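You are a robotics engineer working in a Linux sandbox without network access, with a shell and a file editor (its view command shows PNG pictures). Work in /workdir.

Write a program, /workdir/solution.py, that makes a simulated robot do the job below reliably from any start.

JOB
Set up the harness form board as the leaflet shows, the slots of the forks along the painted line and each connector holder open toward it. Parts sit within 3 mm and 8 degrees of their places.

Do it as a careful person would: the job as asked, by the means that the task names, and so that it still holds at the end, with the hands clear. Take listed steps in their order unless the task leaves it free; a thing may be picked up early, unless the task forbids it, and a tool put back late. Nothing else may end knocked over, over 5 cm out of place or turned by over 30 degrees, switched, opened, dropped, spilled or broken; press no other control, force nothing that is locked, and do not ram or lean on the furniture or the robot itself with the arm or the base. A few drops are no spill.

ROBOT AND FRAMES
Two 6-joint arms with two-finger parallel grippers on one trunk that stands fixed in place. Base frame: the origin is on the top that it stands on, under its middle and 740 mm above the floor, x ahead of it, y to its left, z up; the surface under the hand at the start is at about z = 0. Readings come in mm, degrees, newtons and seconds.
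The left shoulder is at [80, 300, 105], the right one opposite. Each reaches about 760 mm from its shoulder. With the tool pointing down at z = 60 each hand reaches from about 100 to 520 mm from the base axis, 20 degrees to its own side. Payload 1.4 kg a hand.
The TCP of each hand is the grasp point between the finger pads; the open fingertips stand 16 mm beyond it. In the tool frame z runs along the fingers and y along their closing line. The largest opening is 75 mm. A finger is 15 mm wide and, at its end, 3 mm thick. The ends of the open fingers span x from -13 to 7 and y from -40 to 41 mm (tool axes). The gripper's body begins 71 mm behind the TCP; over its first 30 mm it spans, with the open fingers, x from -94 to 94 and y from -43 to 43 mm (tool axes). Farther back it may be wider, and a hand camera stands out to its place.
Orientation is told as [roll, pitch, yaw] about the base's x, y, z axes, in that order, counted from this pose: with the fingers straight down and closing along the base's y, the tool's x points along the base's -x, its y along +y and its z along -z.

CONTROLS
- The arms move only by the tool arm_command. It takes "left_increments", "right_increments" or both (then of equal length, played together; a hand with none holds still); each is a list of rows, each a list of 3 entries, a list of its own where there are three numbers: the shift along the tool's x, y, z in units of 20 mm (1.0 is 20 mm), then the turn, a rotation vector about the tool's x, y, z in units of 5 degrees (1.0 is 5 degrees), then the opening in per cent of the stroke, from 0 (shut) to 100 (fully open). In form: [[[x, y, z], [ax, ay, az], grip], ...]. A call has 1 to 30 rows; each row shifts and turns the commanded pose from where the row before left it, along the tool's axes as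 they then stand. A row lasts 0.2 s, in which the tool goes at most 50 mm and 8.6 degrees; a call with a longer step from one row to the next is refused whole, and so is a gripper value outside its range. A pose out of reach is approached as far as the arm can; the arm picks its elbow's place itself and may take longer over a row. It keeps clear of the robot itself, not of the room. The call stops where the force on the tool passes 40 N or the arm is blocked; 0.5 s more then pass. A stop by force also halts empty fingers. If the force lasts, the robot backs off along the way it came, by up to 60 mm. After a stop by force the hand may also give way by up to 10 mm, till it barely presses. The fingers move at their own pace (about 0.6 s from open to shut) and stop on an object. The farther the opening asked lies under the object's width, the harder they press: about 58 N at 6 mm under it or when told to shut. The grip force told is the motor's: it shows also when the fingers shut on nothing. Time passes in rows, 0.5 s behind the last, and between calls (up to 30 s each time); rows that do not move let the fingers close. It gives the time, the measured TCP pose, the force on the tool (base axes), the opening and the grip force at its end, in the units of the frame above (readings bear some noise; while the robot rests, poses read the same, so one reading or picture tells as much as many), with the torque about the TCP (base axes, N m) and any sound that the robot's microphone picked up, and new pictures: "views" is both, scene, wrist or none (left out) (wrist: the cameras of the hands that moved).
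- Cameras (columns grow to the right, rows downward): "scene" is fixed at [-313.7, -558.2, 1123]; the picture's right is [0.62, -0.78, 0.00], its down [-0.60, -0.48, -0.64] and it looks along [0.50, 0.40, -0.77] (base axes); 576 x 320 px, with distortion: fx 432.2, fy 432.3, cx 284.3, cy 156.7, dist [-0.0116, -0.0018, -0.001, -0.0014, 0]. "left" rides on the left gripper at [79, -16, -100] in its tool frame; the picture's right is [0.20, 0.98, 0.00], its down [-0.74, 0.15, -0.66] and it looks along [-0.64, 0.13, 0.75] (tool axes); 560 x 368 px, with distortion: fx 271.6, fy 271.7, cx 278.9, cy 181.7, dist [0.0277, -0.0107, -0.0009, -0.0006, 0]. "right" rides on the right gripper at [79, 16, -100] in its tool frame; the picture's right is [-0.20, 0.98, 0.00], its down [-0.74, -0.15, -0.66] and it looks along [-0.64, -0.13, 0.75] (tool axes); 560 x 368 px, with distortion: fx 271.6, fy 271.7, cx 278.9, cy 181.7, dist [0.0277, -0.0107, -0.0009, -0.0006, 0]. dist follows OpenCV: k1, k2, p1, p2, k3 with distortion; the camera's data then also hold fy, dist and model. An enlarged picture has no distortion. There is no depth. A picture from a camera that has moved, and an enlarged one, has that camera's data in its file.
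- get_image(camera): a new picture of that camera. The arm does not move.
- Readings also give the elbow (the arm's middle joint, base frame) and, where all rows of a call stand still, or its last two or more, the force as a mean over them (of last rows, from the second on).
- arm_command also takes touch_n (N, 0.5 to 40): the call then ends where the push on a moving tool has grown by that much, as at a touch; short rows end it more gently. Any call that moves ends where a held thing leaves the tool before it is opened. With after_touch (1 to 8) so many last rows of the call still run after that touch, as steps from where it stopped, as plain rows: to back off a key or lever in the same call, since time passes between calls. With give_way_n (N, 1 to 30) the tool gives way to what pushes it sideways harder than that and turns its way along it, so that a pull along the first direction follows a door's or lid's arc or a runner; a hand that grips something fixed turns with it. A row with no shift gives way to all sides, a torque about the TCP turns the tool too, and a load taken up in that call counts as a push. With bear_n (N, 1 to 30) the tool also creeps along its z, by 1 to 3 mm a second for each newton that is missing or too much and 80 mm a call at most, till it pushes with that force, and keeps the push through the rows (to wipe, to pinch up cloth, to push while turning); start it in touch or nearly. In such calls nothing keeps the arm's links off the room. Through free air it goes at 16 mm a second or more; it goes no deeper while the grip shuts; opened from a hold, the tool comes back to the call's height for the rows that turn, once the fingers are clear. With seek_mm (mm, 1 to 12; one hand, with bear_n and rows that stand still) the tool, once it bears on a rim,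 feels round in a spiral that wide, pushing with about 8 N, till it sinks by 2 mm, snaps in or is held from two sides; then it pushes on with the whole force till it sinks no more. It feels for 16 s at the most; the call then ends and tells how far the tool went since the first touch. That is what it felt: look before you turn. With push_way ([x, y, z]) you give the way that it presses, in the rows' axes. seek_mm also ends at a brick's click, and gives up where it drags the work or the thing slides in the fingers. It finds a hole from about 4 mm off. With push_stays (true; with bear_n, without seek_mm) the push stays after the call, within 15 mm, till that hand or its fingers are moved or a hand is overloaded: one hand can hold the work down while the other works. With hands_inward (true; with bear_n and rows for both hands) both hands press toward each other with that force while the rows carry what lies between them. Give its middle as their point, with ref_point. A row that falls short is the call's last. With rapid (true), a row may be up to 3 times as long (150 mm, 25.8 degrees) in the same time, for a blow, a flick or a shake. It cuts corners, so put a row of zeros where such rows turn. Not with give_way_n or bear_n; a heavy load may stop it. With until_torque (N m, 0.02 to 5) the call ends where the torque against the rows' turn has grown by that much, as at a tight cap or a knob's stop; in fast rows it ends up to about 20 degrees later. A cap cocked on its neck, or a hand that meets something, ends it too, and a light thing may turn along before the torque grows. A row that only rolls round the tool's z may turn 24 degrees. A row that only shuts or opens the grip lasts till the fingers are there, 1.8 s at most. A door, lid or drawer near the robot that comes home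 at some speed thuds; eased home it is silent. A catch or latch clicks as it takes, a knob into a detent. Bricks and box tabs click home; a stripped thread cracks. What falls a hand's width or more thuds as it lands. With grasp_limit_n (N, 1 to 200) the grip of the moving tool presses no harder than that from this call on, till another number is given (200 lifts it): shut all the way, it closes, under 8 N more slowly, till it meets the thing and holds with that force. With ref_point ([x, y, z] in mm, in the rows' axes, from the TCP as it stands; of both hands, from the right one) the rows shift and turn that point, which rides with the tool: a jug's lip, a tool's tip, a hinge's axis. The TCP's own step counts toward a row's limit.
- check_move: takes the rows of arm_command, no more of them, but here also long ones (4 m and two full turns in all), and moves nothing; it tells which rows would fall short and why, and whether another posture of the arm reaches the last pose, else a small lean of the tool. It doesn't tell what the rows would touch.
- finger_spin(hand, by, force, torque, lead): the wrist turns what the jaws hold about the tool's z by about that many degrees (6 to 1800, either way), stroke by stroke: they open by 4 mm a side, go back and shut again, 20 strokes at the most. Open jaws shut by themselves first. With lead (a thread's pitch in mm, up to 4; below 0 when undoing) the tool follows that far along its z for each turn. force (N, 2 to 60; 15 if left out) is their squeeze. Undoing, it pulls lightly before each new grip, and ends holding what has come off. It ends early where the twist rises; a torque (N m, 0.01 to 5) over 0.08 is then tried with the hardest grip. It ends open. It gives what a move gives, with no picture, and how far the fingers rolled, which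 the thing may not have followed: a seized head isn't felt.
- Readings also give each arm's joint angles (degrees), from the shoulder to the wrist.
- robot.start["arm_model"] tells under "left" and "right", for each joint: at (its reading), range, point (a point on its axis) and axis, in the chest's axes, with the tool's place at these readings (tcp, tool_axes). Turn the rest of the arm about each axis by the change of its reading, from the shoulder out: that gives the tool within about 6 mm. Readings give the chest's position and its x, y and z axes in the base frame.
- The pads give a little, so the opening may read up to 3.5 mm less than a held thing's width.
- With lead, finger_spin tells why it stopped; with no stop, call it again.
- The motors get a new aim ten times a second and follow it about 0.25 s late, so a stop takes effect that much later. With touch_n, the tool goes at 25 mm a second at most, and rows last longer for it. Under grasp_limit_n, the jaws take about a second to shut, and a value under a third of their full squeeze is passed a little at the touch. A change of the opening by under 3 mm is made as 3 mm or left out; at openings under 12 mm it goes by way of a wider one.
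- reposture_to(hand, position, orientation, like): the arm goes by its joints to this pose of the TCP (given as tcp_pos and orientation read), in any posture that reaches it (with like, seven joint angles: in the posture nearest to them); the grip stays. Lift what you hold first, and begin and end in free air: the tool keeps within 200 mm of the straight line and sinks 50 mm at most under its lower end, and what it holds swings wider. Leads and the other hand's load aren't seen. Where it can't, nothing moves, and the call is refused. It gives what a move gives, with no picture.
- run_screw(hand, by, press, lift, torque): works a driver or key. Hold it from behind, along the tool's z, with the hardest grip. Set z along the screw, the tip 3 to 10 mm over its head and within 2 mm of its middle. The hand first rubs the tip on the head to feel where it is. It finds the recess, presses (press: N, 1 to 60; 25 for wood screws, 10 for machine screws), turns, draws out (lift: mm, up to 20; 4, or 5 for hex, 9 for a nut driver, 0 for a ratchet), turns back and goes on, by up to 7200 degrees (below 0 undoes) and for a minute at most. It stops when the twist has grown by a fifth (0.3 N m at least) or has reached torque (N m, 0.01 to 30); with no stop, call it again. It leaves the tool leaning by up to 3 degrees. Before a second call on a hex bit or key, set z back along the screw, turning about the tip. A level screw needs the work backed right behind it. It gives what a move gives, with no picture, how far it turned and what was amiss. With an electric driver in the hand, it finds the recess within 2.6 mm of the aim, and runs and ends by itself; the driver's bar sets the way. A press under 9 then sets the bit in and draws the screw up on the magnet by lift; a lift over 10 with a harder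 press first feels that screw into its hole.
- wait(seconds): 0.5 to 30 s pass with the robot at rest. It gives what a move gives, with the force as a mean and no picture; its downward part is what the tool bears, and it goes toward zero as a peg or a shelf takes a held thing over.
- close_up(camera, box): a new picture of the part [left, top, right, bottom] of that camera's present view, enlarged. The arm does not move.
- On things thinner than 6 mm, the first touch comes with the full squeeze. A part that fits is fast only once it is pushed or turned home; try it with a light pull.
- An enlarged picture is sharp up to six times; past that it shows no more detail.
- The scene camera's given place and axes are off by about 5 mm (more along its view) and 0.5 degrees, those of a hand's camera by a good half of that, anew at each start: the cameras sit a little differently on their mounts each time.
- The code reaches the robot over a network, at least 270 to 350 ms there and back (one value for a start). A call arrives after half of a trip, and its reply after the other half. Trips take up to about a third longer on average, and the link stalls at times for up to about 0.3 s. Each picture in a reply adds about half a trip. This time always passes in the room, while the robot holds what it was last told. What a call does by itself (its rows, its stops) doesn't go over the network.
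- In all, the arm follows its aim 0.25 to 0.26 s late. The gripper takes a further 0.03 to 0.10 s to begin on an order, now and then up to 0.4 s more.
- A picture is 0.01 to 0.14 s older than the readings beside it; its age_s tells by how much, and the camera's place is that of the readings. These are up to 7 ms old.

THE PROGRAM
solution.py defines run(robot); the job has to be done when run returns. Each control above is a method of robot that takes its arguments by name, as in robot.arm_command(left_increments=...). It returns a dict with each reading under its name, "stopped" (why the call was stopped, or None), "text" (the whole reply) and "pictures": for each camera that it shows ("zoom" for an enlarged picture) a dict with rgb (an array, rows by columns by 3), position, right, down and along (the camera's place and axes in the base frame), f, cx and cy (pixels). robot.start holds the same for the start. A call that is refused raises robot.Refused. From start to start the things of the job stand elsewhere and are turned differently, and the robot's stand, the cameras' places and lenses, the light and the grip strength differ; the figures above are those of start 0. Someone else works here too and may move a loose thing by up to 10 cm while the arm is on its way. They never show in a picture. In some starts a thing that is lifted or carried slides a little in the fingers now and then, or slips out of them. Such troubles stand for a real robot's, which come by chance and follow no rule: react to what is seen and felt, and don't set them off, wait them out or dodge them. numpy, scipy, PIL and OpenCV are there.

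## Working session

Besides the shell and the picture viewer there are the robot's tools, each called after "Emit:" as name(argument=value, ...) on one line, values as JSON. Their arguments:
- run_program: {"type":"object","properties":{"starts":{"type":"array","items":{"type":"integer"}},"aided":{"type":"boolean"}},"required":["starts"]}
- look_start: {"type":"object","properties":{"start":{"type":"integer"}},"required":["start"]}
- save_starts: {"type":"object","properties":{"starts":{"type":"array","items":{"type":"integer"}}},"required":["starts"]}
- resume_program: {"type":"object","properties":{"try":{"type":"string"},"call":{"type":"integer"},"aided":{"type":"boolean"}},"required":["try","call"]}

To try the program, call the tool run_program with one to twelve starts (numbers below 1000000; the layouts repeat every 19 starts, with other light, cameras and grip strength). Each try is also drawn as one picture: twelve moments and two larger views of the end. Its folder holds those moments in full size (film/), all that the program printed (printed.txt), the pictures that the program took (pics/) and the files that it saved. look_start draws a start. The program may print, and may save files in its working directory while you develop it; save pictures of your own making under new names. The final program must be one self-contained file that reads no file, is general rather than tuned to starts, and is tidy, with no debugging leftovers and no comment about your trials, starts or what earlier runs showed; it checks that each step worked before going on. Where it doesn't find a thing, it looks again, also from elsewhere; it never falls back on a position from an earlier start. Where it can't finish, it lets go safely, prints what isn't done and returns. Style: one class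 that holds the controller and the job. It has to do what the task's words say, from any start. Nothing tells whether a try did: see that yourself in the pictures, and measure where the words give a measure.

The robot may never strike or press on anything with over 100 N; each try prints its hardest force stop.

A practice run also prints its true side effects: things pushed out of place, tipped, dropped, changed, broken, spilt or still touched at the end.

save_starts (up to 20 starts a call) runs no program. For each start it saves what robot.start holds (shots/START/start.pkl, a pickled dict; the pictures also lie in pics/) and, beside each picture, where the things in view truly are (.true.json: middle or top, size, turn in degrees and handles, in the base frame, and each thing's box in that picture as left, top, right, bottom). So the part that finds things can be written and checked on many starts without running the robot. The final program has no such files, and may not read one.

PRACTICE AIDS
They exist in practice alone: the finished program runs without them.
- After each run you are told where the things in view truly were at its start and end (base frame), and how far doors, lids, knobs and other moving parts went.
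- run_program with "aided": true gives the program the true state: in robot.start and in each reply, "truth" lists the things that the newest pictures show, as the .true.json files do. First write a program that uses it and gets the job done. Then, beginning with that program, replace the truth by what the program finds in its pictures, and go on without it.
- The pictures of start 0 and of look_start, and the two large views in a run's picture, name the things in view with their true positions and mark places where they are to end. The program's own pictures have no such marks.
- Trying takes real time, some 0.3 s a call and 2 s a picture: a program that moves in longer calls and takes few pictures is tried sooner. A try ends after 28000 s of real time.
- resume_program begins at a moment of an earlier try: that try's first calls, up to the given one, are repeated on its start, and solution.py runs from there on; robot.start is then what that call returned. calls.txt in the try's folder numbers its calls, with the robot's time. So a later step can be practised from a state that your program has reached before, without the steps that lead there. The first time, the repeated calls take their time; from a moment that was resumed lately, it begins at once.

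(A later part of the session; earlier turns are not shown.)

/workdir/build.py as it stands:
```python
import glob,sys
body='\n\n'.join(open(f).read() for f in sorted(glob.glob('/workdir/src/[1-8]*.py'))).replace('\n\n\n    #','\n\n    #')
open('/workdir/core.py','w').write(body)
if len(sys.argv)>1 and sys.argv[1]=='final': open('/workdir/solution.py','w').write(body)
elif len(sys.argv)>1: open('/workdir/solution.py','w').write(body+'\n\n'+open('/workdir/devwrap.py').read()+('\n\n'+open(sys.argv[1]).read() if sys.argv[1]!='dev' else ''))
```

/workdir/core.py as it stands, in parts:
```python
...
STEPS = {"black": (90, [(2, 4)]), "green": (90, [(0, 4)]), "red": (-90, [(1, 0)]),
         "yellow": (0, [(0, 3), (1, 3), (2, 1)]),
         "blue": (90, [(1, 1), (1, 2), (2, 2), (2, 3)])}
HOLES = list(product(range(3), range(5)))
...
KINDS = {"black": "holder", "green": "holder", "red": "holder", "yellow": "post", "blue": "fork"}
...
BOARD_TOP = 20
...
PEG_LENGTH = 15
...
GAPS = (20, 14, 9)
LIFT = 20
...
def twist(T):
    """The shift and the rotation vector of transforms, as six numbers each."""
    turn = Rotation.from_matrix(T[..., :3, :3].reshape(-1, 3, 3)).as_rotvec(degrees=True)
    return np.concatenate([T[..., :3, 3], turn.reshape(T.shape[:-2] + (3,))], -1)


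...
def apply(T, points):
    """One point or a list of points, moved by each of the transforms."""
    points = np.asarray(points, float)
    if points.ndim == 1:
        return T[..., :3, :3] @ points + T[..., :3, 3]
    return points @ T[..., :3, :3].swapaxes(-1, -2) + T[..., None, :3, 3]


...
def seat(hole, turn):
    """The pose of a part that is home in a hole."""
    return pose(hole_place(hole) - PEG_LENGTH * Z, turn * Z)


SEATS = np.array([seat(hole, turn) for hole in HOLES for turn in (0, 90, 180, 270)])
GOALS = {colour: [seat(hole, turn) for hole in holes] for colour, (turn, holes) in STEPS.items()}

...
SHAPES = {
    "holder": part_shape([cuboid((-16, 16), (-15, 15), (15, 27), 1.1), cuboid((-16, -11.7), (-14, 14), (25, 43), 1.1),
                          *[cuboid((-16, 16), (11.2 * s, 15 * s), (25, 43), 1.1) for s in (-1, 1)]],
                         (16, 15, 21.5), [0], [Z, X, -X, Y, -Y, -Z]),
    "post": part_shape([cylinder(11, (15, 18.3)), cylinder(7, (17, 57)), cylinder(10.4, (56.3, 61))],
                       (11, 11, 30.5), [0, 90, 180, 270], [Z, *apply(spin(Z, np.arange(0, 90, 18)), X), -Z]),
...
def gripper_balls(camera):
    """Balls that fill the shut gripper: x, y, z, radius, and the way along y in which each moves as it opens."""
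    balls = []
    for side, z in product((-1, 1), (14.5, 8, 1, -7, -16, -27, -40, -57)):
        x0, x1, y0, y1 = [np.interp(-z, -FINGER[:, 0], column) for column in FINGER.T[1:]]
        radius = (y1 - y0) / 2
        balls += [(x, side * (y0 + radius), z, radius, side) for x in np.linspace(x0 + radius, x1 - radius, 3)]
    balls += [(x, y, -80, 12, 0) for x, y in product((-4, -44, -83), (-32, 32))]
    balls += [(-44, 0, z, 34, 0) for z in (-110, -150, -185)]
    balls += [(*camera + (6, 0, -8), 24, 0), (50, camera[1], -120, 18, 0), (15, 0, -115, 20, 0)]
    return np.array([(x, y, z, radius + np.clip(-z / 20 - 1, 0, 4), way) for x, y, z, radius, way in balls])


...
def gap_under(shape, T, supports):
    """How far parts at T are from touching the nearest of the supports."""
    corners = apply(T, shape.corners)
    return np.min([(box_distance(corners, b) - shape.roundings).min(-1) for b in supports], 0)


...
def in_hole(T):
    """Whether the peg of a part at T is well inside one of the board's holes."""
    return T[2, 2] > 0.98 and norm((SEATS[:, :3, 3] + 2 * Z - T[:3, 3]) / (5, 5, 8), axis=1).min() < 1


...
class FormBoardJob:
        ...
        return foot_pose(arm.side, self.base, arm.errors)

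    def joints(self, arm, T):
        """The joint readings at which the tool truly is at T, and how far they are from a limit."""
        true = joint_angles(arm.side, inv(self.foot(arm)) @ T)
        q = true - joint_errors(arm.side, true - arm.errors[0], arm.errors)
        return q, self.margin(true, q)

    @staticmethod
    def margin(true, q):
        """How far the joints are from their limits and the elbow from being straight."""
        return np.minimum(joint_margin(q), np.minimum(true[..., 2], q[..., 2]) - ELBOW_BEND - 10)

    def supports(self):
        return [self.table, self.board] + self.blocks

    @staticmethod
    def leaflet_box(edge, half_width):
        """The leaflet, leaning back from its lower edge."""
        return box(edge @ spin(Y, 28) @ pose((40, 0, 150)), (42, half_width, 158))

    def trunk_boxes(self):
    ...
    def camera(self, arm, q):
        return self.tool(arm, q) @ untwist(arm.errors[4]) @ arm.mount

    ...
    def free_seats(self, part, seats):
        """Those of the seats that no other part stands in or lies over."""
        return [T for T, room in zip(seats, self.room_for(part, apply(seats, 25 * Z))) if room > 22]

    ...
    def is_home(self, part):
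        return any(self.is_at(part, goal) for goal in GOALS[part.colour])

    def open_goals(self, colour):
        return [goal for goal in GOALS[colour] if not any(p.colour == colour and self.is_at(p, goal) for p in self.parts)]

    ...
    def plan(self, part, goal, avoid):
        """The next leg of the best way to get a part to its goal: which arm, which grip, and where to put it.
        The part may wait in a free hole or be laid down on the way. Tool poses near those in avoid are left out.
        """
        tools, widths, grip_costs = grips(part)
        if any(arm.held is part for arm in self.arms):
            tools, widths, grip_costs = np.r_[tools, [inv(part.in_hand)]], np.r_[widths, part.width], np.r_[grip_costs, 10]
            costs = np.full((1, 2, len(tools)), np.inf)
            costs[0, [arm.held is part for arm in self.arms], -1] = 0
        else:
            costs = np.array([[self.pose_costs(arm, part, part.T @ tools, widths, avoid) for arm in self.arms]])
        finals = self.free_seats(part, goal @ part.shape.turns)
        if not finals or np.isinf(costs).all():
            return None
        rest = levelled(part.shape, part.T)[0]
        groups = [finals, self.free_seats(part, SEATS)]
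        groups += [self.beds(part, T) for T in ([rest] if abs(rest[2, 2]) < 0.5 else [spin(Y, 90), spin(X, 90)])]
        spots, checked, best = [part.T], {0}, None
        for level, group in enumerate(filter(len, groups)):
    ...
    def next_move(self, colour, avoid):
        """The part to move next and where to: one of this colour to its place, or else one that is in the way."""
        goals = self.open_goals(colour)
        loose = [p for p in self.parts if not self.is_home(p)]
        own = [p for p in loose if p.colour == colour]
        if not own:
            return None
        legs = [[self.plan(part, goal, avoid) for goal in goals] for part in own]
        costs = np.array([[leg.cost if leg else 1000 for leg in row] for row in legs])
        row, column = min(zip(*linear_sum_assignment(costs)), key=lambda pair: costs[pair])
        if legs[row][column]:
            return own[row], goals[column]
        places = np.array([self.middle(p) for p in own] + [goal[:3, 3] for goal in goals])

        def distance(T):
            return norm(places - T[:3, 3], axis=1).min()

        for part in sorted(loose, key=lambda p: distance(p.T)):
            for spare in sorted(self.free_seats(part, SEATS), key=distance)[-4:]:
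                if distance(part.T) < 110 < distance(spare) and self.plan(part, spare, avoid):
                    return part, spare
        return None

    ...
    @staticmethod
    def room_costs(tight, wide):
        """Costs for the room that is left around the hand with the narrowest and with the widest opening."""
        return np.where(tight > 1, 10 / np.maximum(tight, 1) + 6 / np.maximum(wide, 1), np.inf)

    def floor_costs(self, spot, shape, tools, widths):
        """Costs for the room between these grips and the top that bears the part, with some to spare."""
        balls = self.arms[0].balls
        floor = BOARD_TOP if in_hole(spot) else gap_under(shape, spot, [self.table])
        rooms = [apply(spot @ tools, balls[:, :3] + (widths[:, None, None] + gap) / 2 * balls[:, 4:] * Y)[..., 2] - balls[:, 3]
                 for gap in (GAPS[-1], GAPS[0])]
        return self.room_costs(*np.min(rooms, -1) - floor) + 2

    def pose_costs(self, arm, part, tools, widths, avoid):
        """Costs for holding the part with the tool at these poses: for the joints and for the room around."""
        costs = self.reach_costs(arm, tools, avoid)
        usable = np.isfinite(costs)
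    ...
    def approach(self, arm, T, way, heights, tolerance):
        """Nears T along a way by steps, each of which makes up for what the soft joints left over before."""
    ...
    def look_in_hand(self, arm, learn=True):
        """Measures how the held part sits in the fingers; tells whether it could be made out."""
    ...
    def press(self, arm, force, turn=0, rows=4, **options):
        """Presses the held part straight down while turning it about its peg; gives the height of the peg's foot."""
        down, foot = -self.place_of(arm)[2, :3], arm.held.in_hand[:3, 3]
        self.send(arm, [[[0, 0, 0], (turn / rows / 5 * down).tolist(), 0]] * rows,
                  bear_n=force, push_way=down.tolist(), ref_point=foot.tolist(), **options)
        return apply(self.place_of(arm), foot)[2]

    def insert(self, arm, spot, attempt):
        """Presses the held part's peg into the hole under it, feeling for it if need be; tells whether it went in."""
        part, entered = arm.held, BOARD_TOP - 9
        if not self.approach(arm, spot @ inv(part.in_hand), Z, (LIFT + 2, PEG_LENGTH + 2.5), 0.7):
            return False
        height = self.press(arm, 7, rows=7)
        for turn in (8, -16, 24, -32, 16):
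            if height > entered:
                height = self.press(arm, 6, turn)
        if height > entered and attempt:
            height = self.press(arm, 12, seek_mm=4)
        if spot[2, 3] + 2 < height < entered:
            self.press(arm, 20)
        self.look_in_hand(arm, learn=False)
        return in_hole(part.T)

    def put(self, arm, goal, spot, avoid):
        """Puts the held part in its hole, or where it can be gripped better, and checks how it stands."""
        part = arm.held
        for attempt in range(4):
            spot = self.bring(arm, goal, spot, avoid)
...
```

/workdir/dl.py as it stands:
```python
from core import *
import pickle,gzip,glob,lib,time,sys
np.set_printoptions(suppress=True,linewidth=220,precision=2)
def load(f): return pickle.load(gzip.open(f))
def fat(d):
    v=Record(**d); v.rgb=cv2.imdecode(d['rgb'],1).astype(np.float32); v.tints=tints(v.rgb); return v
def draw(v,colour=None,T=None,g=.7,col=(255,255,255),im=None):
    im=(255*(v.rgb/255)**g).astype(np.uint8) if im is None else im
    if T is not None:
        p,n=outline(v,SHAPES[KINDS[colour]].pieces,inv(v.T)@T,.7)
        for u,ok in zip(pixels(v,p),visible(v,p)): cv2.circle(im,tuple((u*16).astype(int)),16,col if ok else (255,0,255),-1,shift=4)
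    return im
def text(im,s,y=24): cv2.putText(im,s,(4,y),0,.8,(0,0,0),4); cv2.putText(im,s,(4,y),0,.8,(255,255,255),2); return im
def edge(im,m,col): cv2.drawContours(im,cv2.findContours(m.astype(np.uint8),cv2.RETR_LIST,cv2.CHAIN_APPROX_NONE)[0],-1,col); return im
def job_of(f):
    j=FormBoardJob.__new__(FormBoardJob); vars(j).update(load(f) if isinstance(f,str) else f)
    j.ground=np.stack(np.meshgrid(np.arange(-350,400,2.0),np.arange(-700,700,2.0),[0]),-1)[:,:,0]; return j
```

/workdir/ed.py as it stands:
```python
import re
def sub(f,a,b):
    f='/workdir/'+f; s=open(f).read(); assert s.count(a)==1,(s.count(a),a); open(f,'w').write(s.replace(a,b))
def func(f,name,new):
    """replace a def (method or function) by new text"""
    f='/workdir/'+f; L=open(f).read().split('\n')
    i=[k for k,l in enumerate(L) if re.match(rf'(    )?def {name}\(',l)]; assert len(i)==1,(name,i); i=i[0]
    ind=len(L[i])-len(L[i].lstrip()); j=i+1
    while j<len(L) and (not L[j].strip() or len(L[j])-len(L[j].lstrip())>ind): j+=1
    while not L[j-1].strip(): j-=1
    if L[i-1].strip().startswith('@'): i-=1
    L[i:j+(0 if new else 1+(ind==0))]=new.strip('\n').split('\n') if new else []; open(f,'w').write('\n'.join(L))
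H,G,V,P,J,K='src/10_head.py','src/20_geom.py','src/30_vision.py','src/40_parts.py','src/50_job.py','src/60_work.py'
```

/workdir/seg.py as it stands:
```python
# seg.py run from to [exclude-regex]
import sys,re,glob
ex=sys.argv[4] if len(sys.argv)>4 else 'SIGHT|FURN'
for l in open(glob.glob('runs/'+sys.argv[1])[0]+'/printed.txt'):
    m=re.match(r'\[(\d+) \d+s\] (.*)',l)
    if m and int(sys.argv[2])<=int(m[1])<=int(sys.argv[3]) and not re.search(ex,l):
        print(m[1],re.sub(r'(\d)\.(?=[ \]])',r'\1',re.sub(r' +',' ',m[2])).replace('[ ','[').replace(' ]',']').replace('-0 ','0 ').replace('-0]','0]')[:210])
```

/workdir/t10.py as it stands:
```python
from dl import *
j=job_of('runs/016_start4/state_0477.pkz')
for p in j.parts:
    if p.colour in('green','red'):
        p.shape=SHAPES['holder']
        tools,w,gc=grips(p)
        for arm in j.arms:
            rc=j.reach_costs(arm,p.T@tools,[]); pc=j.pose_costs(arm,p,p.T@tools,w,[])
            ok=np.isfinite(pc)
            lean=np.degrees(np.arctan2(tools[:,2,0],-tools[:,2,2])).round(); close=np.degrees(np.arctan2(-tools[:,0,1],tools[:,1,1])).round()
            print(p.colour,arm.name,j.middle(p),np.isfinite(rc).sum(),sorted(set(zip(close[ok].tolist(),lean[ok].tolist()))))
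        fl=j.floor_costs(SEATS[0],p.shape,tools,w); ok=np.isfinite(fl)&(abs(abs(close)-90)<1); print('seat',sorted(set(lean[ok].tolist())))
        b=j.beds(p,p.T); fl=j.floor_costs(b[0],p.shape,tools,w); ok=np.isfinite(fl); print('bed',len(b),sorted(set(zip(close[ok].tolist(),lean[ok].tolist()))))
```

Emit:
run_program(starts=[0], aided=true)

```text
start 0: the program ran to its end; ended at 349 s after 200 calls; force stops 0; side effects: none; picture: runs/017_start0/film.png
truly, at the start (base frame, mm): routing fork middle [324.0, 457.0, 31.0], turned -38.0 degrees; routing fork middle [575.0, 318.0, 31.0], turned 122.0 degrees; routing fork middle [362.0, -346.0, 31.0], turned 161.0 degrees; routing fork middle [182.0, -157.0, 31.0], turned 178.0 degrees; corner post middle [486.0, 377.0, 31.0], turned 143.0 degrees; corner post middle [294.0, 254.0, 31.0], turned -144.0 degrees; corner post middle [553.0, -262.0, 31.0], turned -25.0 degrees; red connector holder middle [454.0, 234.0, 22.0], turned -72.0 degrees; green connector holder middle [111.0, 30.0, 22.0], turned -19.0 degrees; black connector holder middle [451.0, -361.0, 22.0], turned -101.0 degrees; peg block middle [349.0, 338.0, 11.0], turned -91.0 degrees; peg block middle [335.0, -252.0, 11.0], turned -91.0 degrees; orange fuse middle [319.0, -482.0, 25.0], turned -91.0 degrees; green fuse middle [269.0, -480.0, 25.0], turned -91.0 degrees; red fuse middle [318.0, -522.0, 25.0], turned -91.0 degrees; yellow fuse middle [219.0, -479.0, 25.0], turned -91.0 degrees
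truly, at the end (base frame, mm): routing fork middle [324.0, 457.0, 31.0], turned -38.0 degrees; routing fork middle [575.0, 318.0, 31.0], turned 122.0 degrees; routing fork middle [362.0, -346.0, 31.0], turned 161.0 degrees; routing fork middle [182.0, -157.0, 31.0], turned 178.0 degrees; corner post middle [486.0, 377.0, 31.0], turned 143.0 degrees; corner post middle [294.0, 254.0, 31.0], turned -144.0 degrees; corner post middle [553.0, -262.0, 31.0], turned -25.0 degrees; red connector holder middle [454.0, 234.0, 22.0], turned -72.0 degrees; green connector holder middle [111.0, 30.0, 22.0], turned -19.0 degrees; black connector holder middle [451.0, -361.0, 22.0], turned -101.0 degrees; peg block middle [349.0, 338.0, 11.0], turned -91.0 degrees; peg block middle [335.0, -252.0, 11.0], turned -91.0 degrees; green fuse middle [269.0, -480.0, 25.0], turned -91.0 degrees; yellow fuse middle [219.0, -479.0, 25.0], turned -91.0 degrees; orange fuse middle [319.0, -482.0, 25.0], turned -91.0 degrees; green fuse middle [268.0, -520.0, 25.0], turned -91.0 degrees






































































































































































































































































































































































































































































































































































































































































































































































































































































































































































































































































































































































































































































































































































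











































































































































































































































































































































































































































































































































































































































































































































































































































































































































































































































































































































































calls 200 pics 36 sim 349s real 203s (robot 185s)
```

```bash
cd /workdir && python seg.py '017*' 0 500 'SIGHT|FURN|glide|BLOB| ID |INSP'
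```

```text
101 ENV 0 0 30 4 down [-0.004, -0.001, 1.0] tcp [41 410.1 15.6] model gap -0.5 [-6.33 -1.62 14.5 1.59 -1] [3 0.6 5.1] 26.0
102 ENV 0 0 30 4 down [-0.004, -0.001, 1.0] tcp [40.9 410.2 15.6] model gap -0.5 [-6.33 -1.62 14.5 1.59 -1] [1.8 0.5 6] 26.0
103 ENV 0 0 30 8 down [-0.004, -0.001, 1.0] tcp [40.8 410.3 15.2] model gap -0.9 [-6.33 -1.62 14.5 1.59 -1] [6.3 1.1 10.3] 26.0
109 ENV 55 0 30 4 down [0.819, -0.007, 0.573] tcp [191 411.2 20.4] model gap -15.6 [83.93 -16.16 -106.29 28 0] [4.5 4 10] 27.0
110 ENV 55 0 30 4 down [0.819, -0.008, 0.573] tcp [191 411.6 20.7] model gap -15.3 [83.93 -16.16 -106.29 28 0] [1.6 0.5 6.5] 27.0
111 ENV 55 0 30 8 down [0.818, -0.009, 0.574] tcp [191.4 411.7 19.9] model gap -15.9 [83.93 -16.16 -106.29 28 0] [3 2.8 10.8] 27.0
117 ENV 62 0 30 4 down [0.882, 0.005, 0.471] tcp [189.9 441.3 37.7] model gap -14.3 [83.93 -16.16 -106.29 28 0] [0.4 1.3 11.3] 32.0
118 ENV 62 0 30 4 down [0.883, 0.003, 0.469] tcp [190 441.2 38.3] model gap -13.9 [83.93 -16.16 -106.29 28 0] [0.8 1.5 6.5] 32.0
119 ENV 62 0 30 8 down [0.883, 0.005, 0.469] tcp [190 441.6 37.9] model gap -14.3 [83.93 -16.16 -106.29 28 0] [-0.3 -0.3 9.9] 32.0
125 ENV 72 0 30 4 down [0.953, 0.008, 0.303] tcp [190.4 441.7 63.2] model gap -12.4 [83.93 -16.16 -106.29 28 0] [-2.8 -0.4 9.6] 32.0
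126 ENV 72 0 30 4 down [0.953, 0.007, 0.302] tcp [190.4 442 63.6] model gap -12.3 [83.93 -16.16 -106.29 28 0] [-2.2 -1.1 7.1] 32.0
127 ENV 72 0 30 8 down [0.954, 0.01, 0.3] tcp [190.4 442.1 63.4] model gap -12.6 [83.93 -16.16 -106.29 28 0] [-3.9 -2.1 10.5] 32.0
133 ENV 62 20 30 4 down [0.83, -0.344, 0.439] tcp [190.4 473.1 40.6] model gap -16.0 [83.93 -16.16 -106.29 28 0] [-0.4 -1.3 11.8] 45.0
134 ENV 62 20 30 4 down [0.83, -0.345, 0.438] tcp [190.7 473.5 41.1] model gap -15.6 [83.93 -16.16 -106.29 28 0] [-3.4 -3.9 4.5] 45.0
135 ENV 62 20 30 8 down [0.83, -0.345, 0.438] tcp [190.7 474.5 40.3] model gap -16.5 [83.93 -16.16 -106.29 28 0] [-3.3 -2.8 15.8] 45.0
141 ENV 62 -20 30 4 down [0.828, 0.359, 0.431] tcp [191.3 469.7 31.7] model gap -14.1 [83.93 -16.16 -106.29 28 0] [-5.6 1.2 8.9] 30.0
142 ENV 62 -20 30 4 down [0.828, 0.36, 0.431] tcp [191.5 469.7 32] model gap -13.9 [83.93 -16.16 -106.29 28 0] [-0.2 2.2 3.9] 30.0
143 ENV 62 -20 30 8 down [0.825, 0.369, 0.429] tcp [191.4 469.3 30.7] model gap -15.0 [83.93 -16.16 -106.29 28 0] [-4.4 5.2 15.5] 30.0
149 ENV 0 0 30 4 down [-0.0, -0.004, 1.0] tcp [-109 409.9 16.1] model gap -0.1 [-6.33 -1.62 14.5 1.59 -1] [0.4 1.7 6.6] 36.0
150 ENV 0 0 30 4 down [-0.0, -0.004, 1.0] tcp [-109 409.9 16.1] model gap -0.1 [-6.33 -1.62 14.5 1.59 -1] [0 2.2 6.8] 36.0
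151 ENV 0 0 30 8 down [-0.002, -0.004, 1.0] tcp [-109.1 409.8 15.7] model gap -0.4 [-6.33 -1.62 14.5 1.59 -1] [1.6 1.9 9.9] 36.0
157 ENV -42 0 30 4 down [-0.668, -0.0, 0.744] tcp [-169.4 290.1 24] model gap -2.5 [-81.17 -13.42 -57 14.68 -1] [2.8 3.7 4.9] 28.0
158 ENV -42 0 30 4 down [-0.67, -0.001, 0.743] tcp [-169.5 290.3 24.1] model gap -2.6 [-81.17 -13.42 -57 14.68 -1] [0.6 0.7 10.5] 28.0
159 ENV -42 0 30 8 down [-0.671, -0.001, 0.741] tcp [-169.5 290.2 24.2] model gap -2.7 [-81.17 -13.42 -57 14.68 -1] [1.1 2.6 8.6] 28.0
165 ENV -48 0 30 4 down [-0.752, -0.002, 0.659] tcp [-139.2 290.1 36.2] model gap -2.0 [-81.17 -13.42 -57 14.68 -1] [-1.7 1 4.9] 40.0
166 ENV -48 0 30 4 down [-0.754, -0.002, 0.656] tcp [-139.5 290.2 36.4] model gap -2.2 [-81.17 -13.42 -57 14.68 -1] [-0.7 0.7 10.8] 40.0
167 ENV -48 0 30 8 down [-0.755, -0.001, 0.655] tcp [-139.7 289.9 36.6] model gap -2.0 [-81.17 -13.42 -57 14.68 -1] [1.9 7.8 7.7] 40.0
173 ENV -56 0 30 4 down [-0.842, -0.001, 0.54] tcp [-139.5 257.8 50.3] model gap -2.0 [-81.17 -13.42 -57 14.68 -1] [-1.9 3.8 12.2] 29.0
174 ENV -56 0 30 4 down [-0.841, 0.001, 0.541] tcp [-139.1 257.9 50.6] model gap -1.5 [-81.17 13.42 -57 14.68 1] [-2 0.3 1.9] 29.0
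175 ENV -56 0 30 8 down [-0.848, -0.003, 0.531] tcp [-139.5 257.3 51.4] model gap -1.9 [-81.17 -13.42 -57 14.68 -1] [-1.7 7.4 9.3] 29.0
181 ENV -48 0 55 4 down [-0.746, -0.0, 0.666] tcp [-140.9 290.3 35.5] model gap -1.8 [-81.17 -13.42 -57 14.68 -1] [-0.3 0.5 5] 28.0
182 ENV -48 0 55 4 down [-0.751, -0.003, 0.661] tcp [-141.5 289.3 35.3] model gap -2.8 [-81.17 -13.42 -57 14.68 -1] [1.9 3.6 14.4] 28.0
183 ENV -48 0 55 8 down [-0.751, -0.001, 0.661] tcp [-141.1 289.8 35.7] model gap -2.3 [-81.17 -13.42 -57 14.68 -1] [-1.1 2.9 9.1] 28.0
189 ENV -48 0 14 4 down [-0.745, 0.002, 0.667] tcp [-140.6 289.4 35.1] model gap -2.1 [-81.17 13.42 -57 14.68 1] [0.6 2.7 10.9] 42.0
190 ENV -48 0 14 4 down [-0.744, 0.003, 0.668] tcp [-140.2 289.5 35.7] model gap -1.3 [-81.17 13.42 -57 14.68 1] [0.1 0.9 -2.1] 42.0
191 ENV -48 0 14 8 down [-0.75, -0.002, 0.662] tcp [-140.6 289.1 35.6] model gap -2.3 [-81.17 -13.42 -57 14.68 -1] [2 3.1 12.4] 42.0
197 ENV -48 15 30 4 down [-0.72, -0.254, 0.646] tcp [-140.5 260 42.9] model gap -0.7 [-81.17 -13.42 -57 14.68 -1] [0 0.2 6.6] 35.0
198 ENV -48 15 30 4 down [-0.72, -0.254, 0.646] tcp [-140.5 260 42.9] model gap -0.7 [-81.17 -13.42 -57 14.68 -1] [0.1 0.5 6.2] 35.0
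199 ENV -48 15 30 8 down [-0.724, -0.255, 0.641] tcp [-140.6 260.1 43.3] model gap -0.9 [-81.17 -13.42 -57 14.68 -1] [-0.4 2.3 12] 35.0
```

```bash
cd /workdir
cat > e8.py <<'E'
from ed import *
sub(G,"(*camera + (6, 0, -8), 24, 0), (50, camera[1], -120, 18, 0)","(*camera + (8, 0, -9), 12, 0), (*camera + (0, 0, -18), 18, 0), (50, camera[1], -120, 18, 0)")
func(K,'room_costs','''
    @staticmethod
    def room_costs(tight, wide):
        """Costs for the room that is left around the hand with the narrowest and with the widest opening."""
        return np.where(tight > 0.4, 14 / np.maximum(tight, 0.4) + 6 / np.maximum(wide, 1), np.inf)
''')
func(K,'floor_costs','''
    def floor_costs(self, spot, shape, tools, widths):
        """A first guess at the costs for the room between these grips and the top that bears the part."""
        balls, rooms = self.arms[0].balls, []
        top = BOARD_TOP if in_hole(spot) else gap_under(shape, spot, [self.table])
        for gap in (GAPS[-1], GAPS[0]):
            centres = apply(spot @ tools, balls[:, :3] + (widths[:, None, None] + gap) / 2 * balls[:, 4:] * Y)
            over_top = norm((centres - apply(spot, shape.middle))[..., :2], axis=-1) < 45
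            rooms.append((centres[..., 2] - balls[:, 3] - top * over_top).min(-1))
        return self.room_costs(*rooms) + 2
''')
sub(K,"costs = np.array([[self.pose_costs(arm, part, part.T @ tools, widths, avoid) for arm in self.arms]])",
      "costs = 0.7 * np.array([[self.pose_costs(arm, part, part.T @ tools, widths, avoid) for arm in self.arms]])")
sub(K,"for spare in sorted(self.free_seats(part, SEATS), key=distance)[-4:]:","for spare in sorted(self.free_seats(part, SPARE_SEATS), key=distance, reverse=True):")
sub(G,"GOALS = {colour:","SPARE_SEATS = np.array([seat(hole, 0) for hole in HOLES if not any(hole in holes for _, holes in STEPS.values())])\nGOALS = {colour:")
func(K,'insert','''
    def insert(self, arm, spot, attempt):
        """Presses the held part's peg into the hole under it, feeling for it if need be; tells whether it went in."""
        part, entered = arm.held, BOARD_TOP - 7
        if not self.approach(arm, spot @ inv(part.in_hand), Z, (LIFT + 2, PEG_LENGTH + 2.5), 0.7):
            return False
        height = self.press(arm, 7, rows=10)
        for turn in (8, -16, 24, -32, 16):
            if height > entered:
                height = self.press(arm, 6, turn)
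        if height > entered and attempt:
            height = self.press(arm, 12, seek_mm=4)
        if spot[2, 3] + 1 < height < entered:
            self.press(arm, 16, rows=6)
        self.look_in_hand(arm, learn=False)
        askew = (twist(part.T)[5] + 45) % 90 - 45
        if in_hole(part.T) and KINDS[part.colour] != "post" and abs(askew) > 2.5:
            self.press(arm, 6, np.clip(askew, -6, 6))
        return in_hole(part.T)
''')
E
python e8.py && python build.py dev && python t10.py | cut -c1-260
cat > t11.py <<'E'
from dl import *
j=job_of(sys.argv[1])
def gname(G): return f"lean {np.degrees(np.arctan2(G[2,0],-G[2,2])):.0f} close {np.degrees(np.arctan2(-G[0,1],G[1,1])):.0f} tip {apply(G,16*Z).round()}"
for p in j.parts: p.shape=SHAPES[KINDS[p.colour]]
for p in j.parts:
    if not j.is_home(p):
        t=time.time(); r=j.plan(p,j.open_goals(p.colour)[0],[])
        print(p.colour,f'{time.time()-t:.1f}s',r and (round(r.cost),[f"{n} {gname(G)} -> {S[:3,3].round()} {'up' if S[2,2]>.9 else 'bed'}" for n,G,S in r.legs]))
E
python t11.py runs/016_start4/state_0477.pkz
```

```text
green left [  46.44 -214.41   14.85] 0 []
green right [  46.44 -214.41   14.85] 102 [(90.0, 50.0), (90.0, 55.0), (90.0, 60.0), (90.0, 65.0), (90.0, 70.0), (90.0, 75.0), (90.0, 80.0), (90.0, 85.0), (90.0, 90.0), (90.0, 95.0)]
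seat [-55.0, -50.0, -45.0, -40.0, -35.0, -30.0, -25.0, -20.0, -15.0, -10.0, -5.0, -0.0, 5.0, 10.0, 15.0, 20.0, 25.0, 30.0, 35.0, 40.0, 45.0, 50.0]
bed 96 [(-90.0, -135.0), (-90.0, -130.0), (-90.0, -125.0), (-90.0, -120.0), (-90.0, -115.0), (-90.0, -110.0), (-90.0, -105.0), (-90.0, -100.0), (-90.0, -95.0), (-90.0, -90.0), (-90.0, -85.0), (-90.0, -80.0), (-90.0, -75.0), (-90.0, -70.0), (-90.0, -65.0), (-90
red left [-23.99 232.3   14.85] 247 [(-90.0, -115.0), (-90.0, -110.0), (-90.0, -105.0), (-90.0, -100.0), (-90.0, -95.0), (-90.0, -90.0), (-90.0, -85.0), (-90.0, -80.0), (-90.0, -75.0), (-90.0, -70.0), (-90.0, -65.0), (90.0, 50.0), (90.0, 55.0), (90.0, 60.0), (
red right [-23.99 232.3   14.85] 54 [(-90.0, -115.0), (-90.0, -110.0)]
seat [-55.0, -50.0, -45.0, -40.0, -35.0, -30.0, -25.0, -20.0, -15.0, -10.0, -5.0, -0.0, 5.0, 10.0, 15.0, 20.0, 25.0, 30.0, 35.0, 40.0, 45.0, 50.0]
bed 96 [(-90.0, -135.0), (-90.0, -130.0), (-90.0, -125.0), (-90.0, -120.0), (-90.0, -115.0), (-90.0, -110.0), (-90.0, -105.0), (-90.0, -100.0), (-90.0, -95.0), (-90.0, -90.0), (-90.0, -85.0), (-90.0, -80.0), (-90.0, -75.0), (-90.0, -70.0), (-90.0, -65.0), (-90
green 0.7s (182, ['right lean 75 close 90 tip [-0. -1. 27.] -> [-119. -398.   15.] bed', 'right lean -55 close -90 tip [-0. -1. 26.] -> [-70. 156.   5.] up', 'right lean -5 close -0 tip [ 1.  0. 22.] -> [  70. -156.    5.] up'])
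red 0.6s (161, ['left lean 50 close 90 tip [-0. -1. 26.] -> [-70. 156.   5.] up', 'left lean 10 close 90 tip [-0. -1. 22.] -> [  0. 156.   5.] up'])
```

Emit:
run_program(starts=[4,2,14], aided=true)

```text
start 4: the program ran to its end; ended at 736 s after 472 calls; force stops 0; side effects: none; picture: runs/018_start4/film.png
truly, at the start (base frame, mm): routing fork middle [478.0, 256.0, 8.0], turned -179.0 degrees; routing fork middle [85.0, -20.0, 31.0], turned 55.0 degrees; routing fork middle [339.0, -461.0, 31.0], turned -166.0 degrees; routing fork middle [418.0, -462.0, 31.0], turned -15.0 degrees; corner post middle [449.0, 295.0, 31.0], turned -144.0 degrees; corner post middle [194.0, 220.0, 31.0], turned 171.0 degrees; corner post middle [519.0, -280.0, 31.0], turned 95.0 degrees; red connector holder middle [283.0, 174.0, 15.0], turned 166.0 degrees; green connector holder middle [375.0, -269.0, 15.0], turned -50.0 degrees; black connector holder middle [184.0, -241.0, 22.0], turned 73.0 degrees; peg block middle [353.0, -351.0, 11.0], turned -87.0 degrees; peg block middle [318.0, 271.0, 11.0], turned -85.0 degrees; orange fuse middle [354.0, -581.0, 25.0], turned -87.0 degrees; green fuse middle [304.0, -583.0, 25.0], turned -87.0 degrees; form board leaflet middle [573.0, -13.0, 133.0], turned -82.0 degrees; yellow fuse middle [254.0, -586.0, 25.0], turned -87.0 degrees
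truly, at the end (base frame, mm): routing fork middle [315.0, 20.0, 36.0], turned -87.0 degrees; routing fork middle [252.0, -139.0, 36.0], turned 93.0 degrees; routing fork middle [249.0, -61.0, 36.0], turned -87.0 degrees; routing fork middle [318.0, -57.0, 36.0], turned 93.0 degrees; corner post middle [245.0, 18.0, 36.0], turned -176.0 degrees; corner post middle [322.0, -135.0, 36.0], turned 93.0 degrees; corner post middle [392.0, -132.0, 36.0], turned 91.0 degrees; red connector holder middle [311.0, 99.0, 27.0], turned -87.0 degrees; green connector holder middle [396.0, -210.0, 27.0], turned 93.0 degrees; black connector holder middle [256.0, -217.0, 27.0], turned 93.0 degrees; peg block middle [318.0, 272.0, 11.0], turned -85.0 degrees; peg block middle [353.0, -351.0, 11.0], turned -87.0 degrees; yellow fuse middle [254.0, -586.0, 25.0], turned -87.0 degrees; green fuse middle [304.0, -583.0, 25.0], turned -87.0 degrees; orange fuse middle [354.0, -581.0, 25.0], turned -87.0 degrees; yellow fuse middle [256.0, -626.0, 25.0], turned -87.0 degrees













































































































































































































































































































































































































































































































































































































































































































































































































































































































































































































































































































































































































































































































































































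



































































































































































































































































































































































































































































































































































































































































































































































































































































































































































































































































































































































calls 472 pics 150 sim 736s real 605s (robot 499s)

start 2: the program ran to its end; ended at 726 s after 462 calls; force stops 0; side effects: none; picture: runs/018_start2/film.png
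truly, at the start (base frame, mm): routing fork middle [259.0, 253.0, 31.0], turned 146.0 degrees; routing fork middle [515.0, 378.0, 31.0], turned -132.0 degrees; routing fork middle [112.0, -153.0, 31.0], turned 178.0 degrees; routing fork middle [247.0, -356.0, 31.0], turned -97.0 degrees; corner post middle [479.0, 143.0, 11.0], turned 95.0 degrees; corner post middle [467.0, 364.0, 31.0], turned -26.0 degrees; corner post middle [152.0, -88.0, 31.0], turned 69.0 degrees; red connector holder middle [160.0, 284.0, 22.0], turned 7.0 degrees; green connector holder middle [187.0, -155.0, 16.0], turned 155.0 degrees; black connector holder middle [494.0, -90.0, 22.0], turned 167.0 degrees; peg block middle [372.0, -255.0, 11.0], turned -84.0 degrees; peg block middle [309.0, 332.0, 11.0], turned -84.0 degrees; orange fuse middle [387.0, -485.0, 25.0], turned -84.0 degrees; green fuse middle [337.0, -490.0, 25.0], turned -84.0 degrees; yellow fuse middle [288.0, -495.0, 25.0], turned -84.0 degrees; red fuse middle [391.0, -524.0, 25.0], turned -84.0 degrees
truly, at the end (base frame, mm): routing fork middle [321.0, 36.0, 36.0], turned 96.0 degrees; routing fork middle [312.0, 114.0, 36.0], turned 96.0 degrees; routing fork middle [251.0, 29.0, 36.0], turned -83.0 degrees; routing fork middle [259.0, -49.0, 36.0], turned 97.0 degrees; corner post middle [399.0, -34.0, 36.0], turned -83.0 degrees; corner post middle [329.0, -41.0, 36.0], turned -84.0 degrees; corner post middle [243.0, 106.0, 36.0], turned 95.0 degrees; green connector holder middle [407.0, -111.0, 27.0], turned 96.0 degrees; black connector holder middle [268.0, -126.0, 27.0], turned 96.0 degrees; peg block middle [309.0, 332.0, 11.0], turned -84.0 degrees; peg block middle [372.0, -255.0, 11.0],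 turned -84.0 degrees; yellow fuse middle [288.0, -495.0, 25.0], turned -84.0 degrees; green fuse middle [337.0, -490.0, 25.0], turned -84.0 degrees; orange fuse middle [387.0, -485.0, 25.0], turned -84.0 degrees; yellow fuse middle [292.0, -535.0, 25.0], turned -84.0 degrees; green fuse middle [342.0, -530.0, 25.0], turned -84.0 degrees












































































































































































































































































































































































































































































































































































































































































































































































































































































































































































































































































































































































































































































































































































































































































































































































































































































































































































































































































































































































































































































































































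




































































































































































































































































































































































































calls 462 pics 148 sim 726s real 571s (robot 469s)

start 14: the program ran to its end; ended at 654 s after 418 calls; force stops 0; side effects: none; picture: runs/018_start14/film.png
truly, at the start (base frame, mm): routing fork middle [247.0, 337.0, 13.0], turned -4.0 degrees; routing fork middle [125.0, 149.0, 31.0], turned -131.0 degrees; routing fork middle [125.0, 0.0, 31.0], turned 50.0 degrees; routing fork middle [334.0, -294.0, 31.0], turned 91.0 degrees; corner post middle [174.0, 112.0, 31.0], turned -57.0 degrees; corner post middle [126.0, -143.0, 31.0], turned -102.0 degrees; red connector holder middle [416.0, 311.0, 16.0], turned -58.0 degrees; green connector holder middle [297.0, -109.0, 17.0], turned -45.0 degrees; black connector holder middle [435.0, -159.0, 22.0], turned -166.0 degrees; peg block middle [359.0, 397.0, 11.0], turned -96.0 degrees; peg block middle [297.0, -190.0, 11.0], turned -96.0 degrees; orange fuse middle [263.0, -418.0, 25.0], turned -96.0 degrees; red fuse middle [259.0, -458.0, 25.0], turned -96.0 degrees; green fuse middle [213.0, -413.0, 25.0], turned -96.0 degrees; green fuse middle [209.0, -452.0, 25.0], turned -96.0 degrees; blue fuse middle [255.0, -497.0, 25.0], turned -96.0 degrees
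truly, at the end (base frame, mm): routing fork middle [238.0, 113.0, 36.0], turned -96.0 degrees; routing fork middle [308.0, 105.0, 36.0], turned -96.0 degrees; routing fork middle [316.0, 183.0, 36.0], turned 84.0 degrees; routing fork middle [231.0, 35.0, 36.0], turned 84.0 degrees; corner post middle [247.0, 191.0, 36.0], turned -6.0 degrees; corner post middle [300.0, 28.0, 36.0], turned -95.0 degrees; corner post middle [370.0, 20.0, 36.0], turned -4.0 degrees; red connector holder middle [324.0, 261.0, 27.0], turned -96.0 degrees; green connector holder middle [362.0, -58.0, 27.0], turned 84.0 degrees; black connector holder middle [223.0, -42.0, 27.0], turned 84.0 degrees; orange fuse middle [263.0, -418.0, 25.0], turned -96.0 degrees; green fuse middle [213.0, -413.0, 25.0], turned -96.0 degrees; yellow fuse middle [164.0, -407.0, 25.0], turned -96.0 degrees; peg block middle [297.0, -190.0, 11.0], turned -96.0 degrees; red fuse middle [259.0, -458.0, 25.0], turned -96.0 degrees; green fuse middle [209.0, -452.0, 25.0], turned -96.0 degrees




















































































































































































































































































































































































































































































































































































































































































































































































































































































































































































































































































































































































































































































































































































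




























































































































































































































































































































































































































































































































































































































































































































































































































































































































































































































































































































































calls 418 pics 139 sim 654s real 526s (robot 436s)
```

```bash
cd /workdir && python rep.py '018*'
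```

```text
018_start14 noway i*3 | 65:bla held?bla87 in | 97:gre_ in | 122:gre in | 148:red_ in | 176:yel in | 202:yel in | 228:yel in | 253:blu in | 279:blu in | 304:blu in | 337:blu_ bed | 362:blu_ in i*3 «calls 418 pics 139 sim 654s real 526s (robot 436s)»
018_start2 id?gre25 i*4 chk i | 75:bla in | 101:gre_ bed | 124:gre_ in | 151:red R161 MISS164 | 164:red in | 190:red in | 215:yel(6.3s) in | 240:yel in | 269:yel_ bed | 293:yel_ in | 319:blu in | 348:blu in | 375:blu in | 407:blu in i*4 «calls 462 pics 148 sim 726s real 571s (robot 469s)»
018_start4 noway i*6 | 78:bla in | 107:gre_ in | 133:gre in | 158:red_ in | 189:red in | 215:yel in | 243:yel in | 272:yel(6.3s) lose-yel277 i | 281:yel in | 306:blu(7.1s) in | 334:blu(6.1s) in | 360:blu in | 386:blu_ bed | 411:blu_ held?blu434 in i*4 «calls 472 pics 150 sim 736s real 605s (robot 499s)»
```

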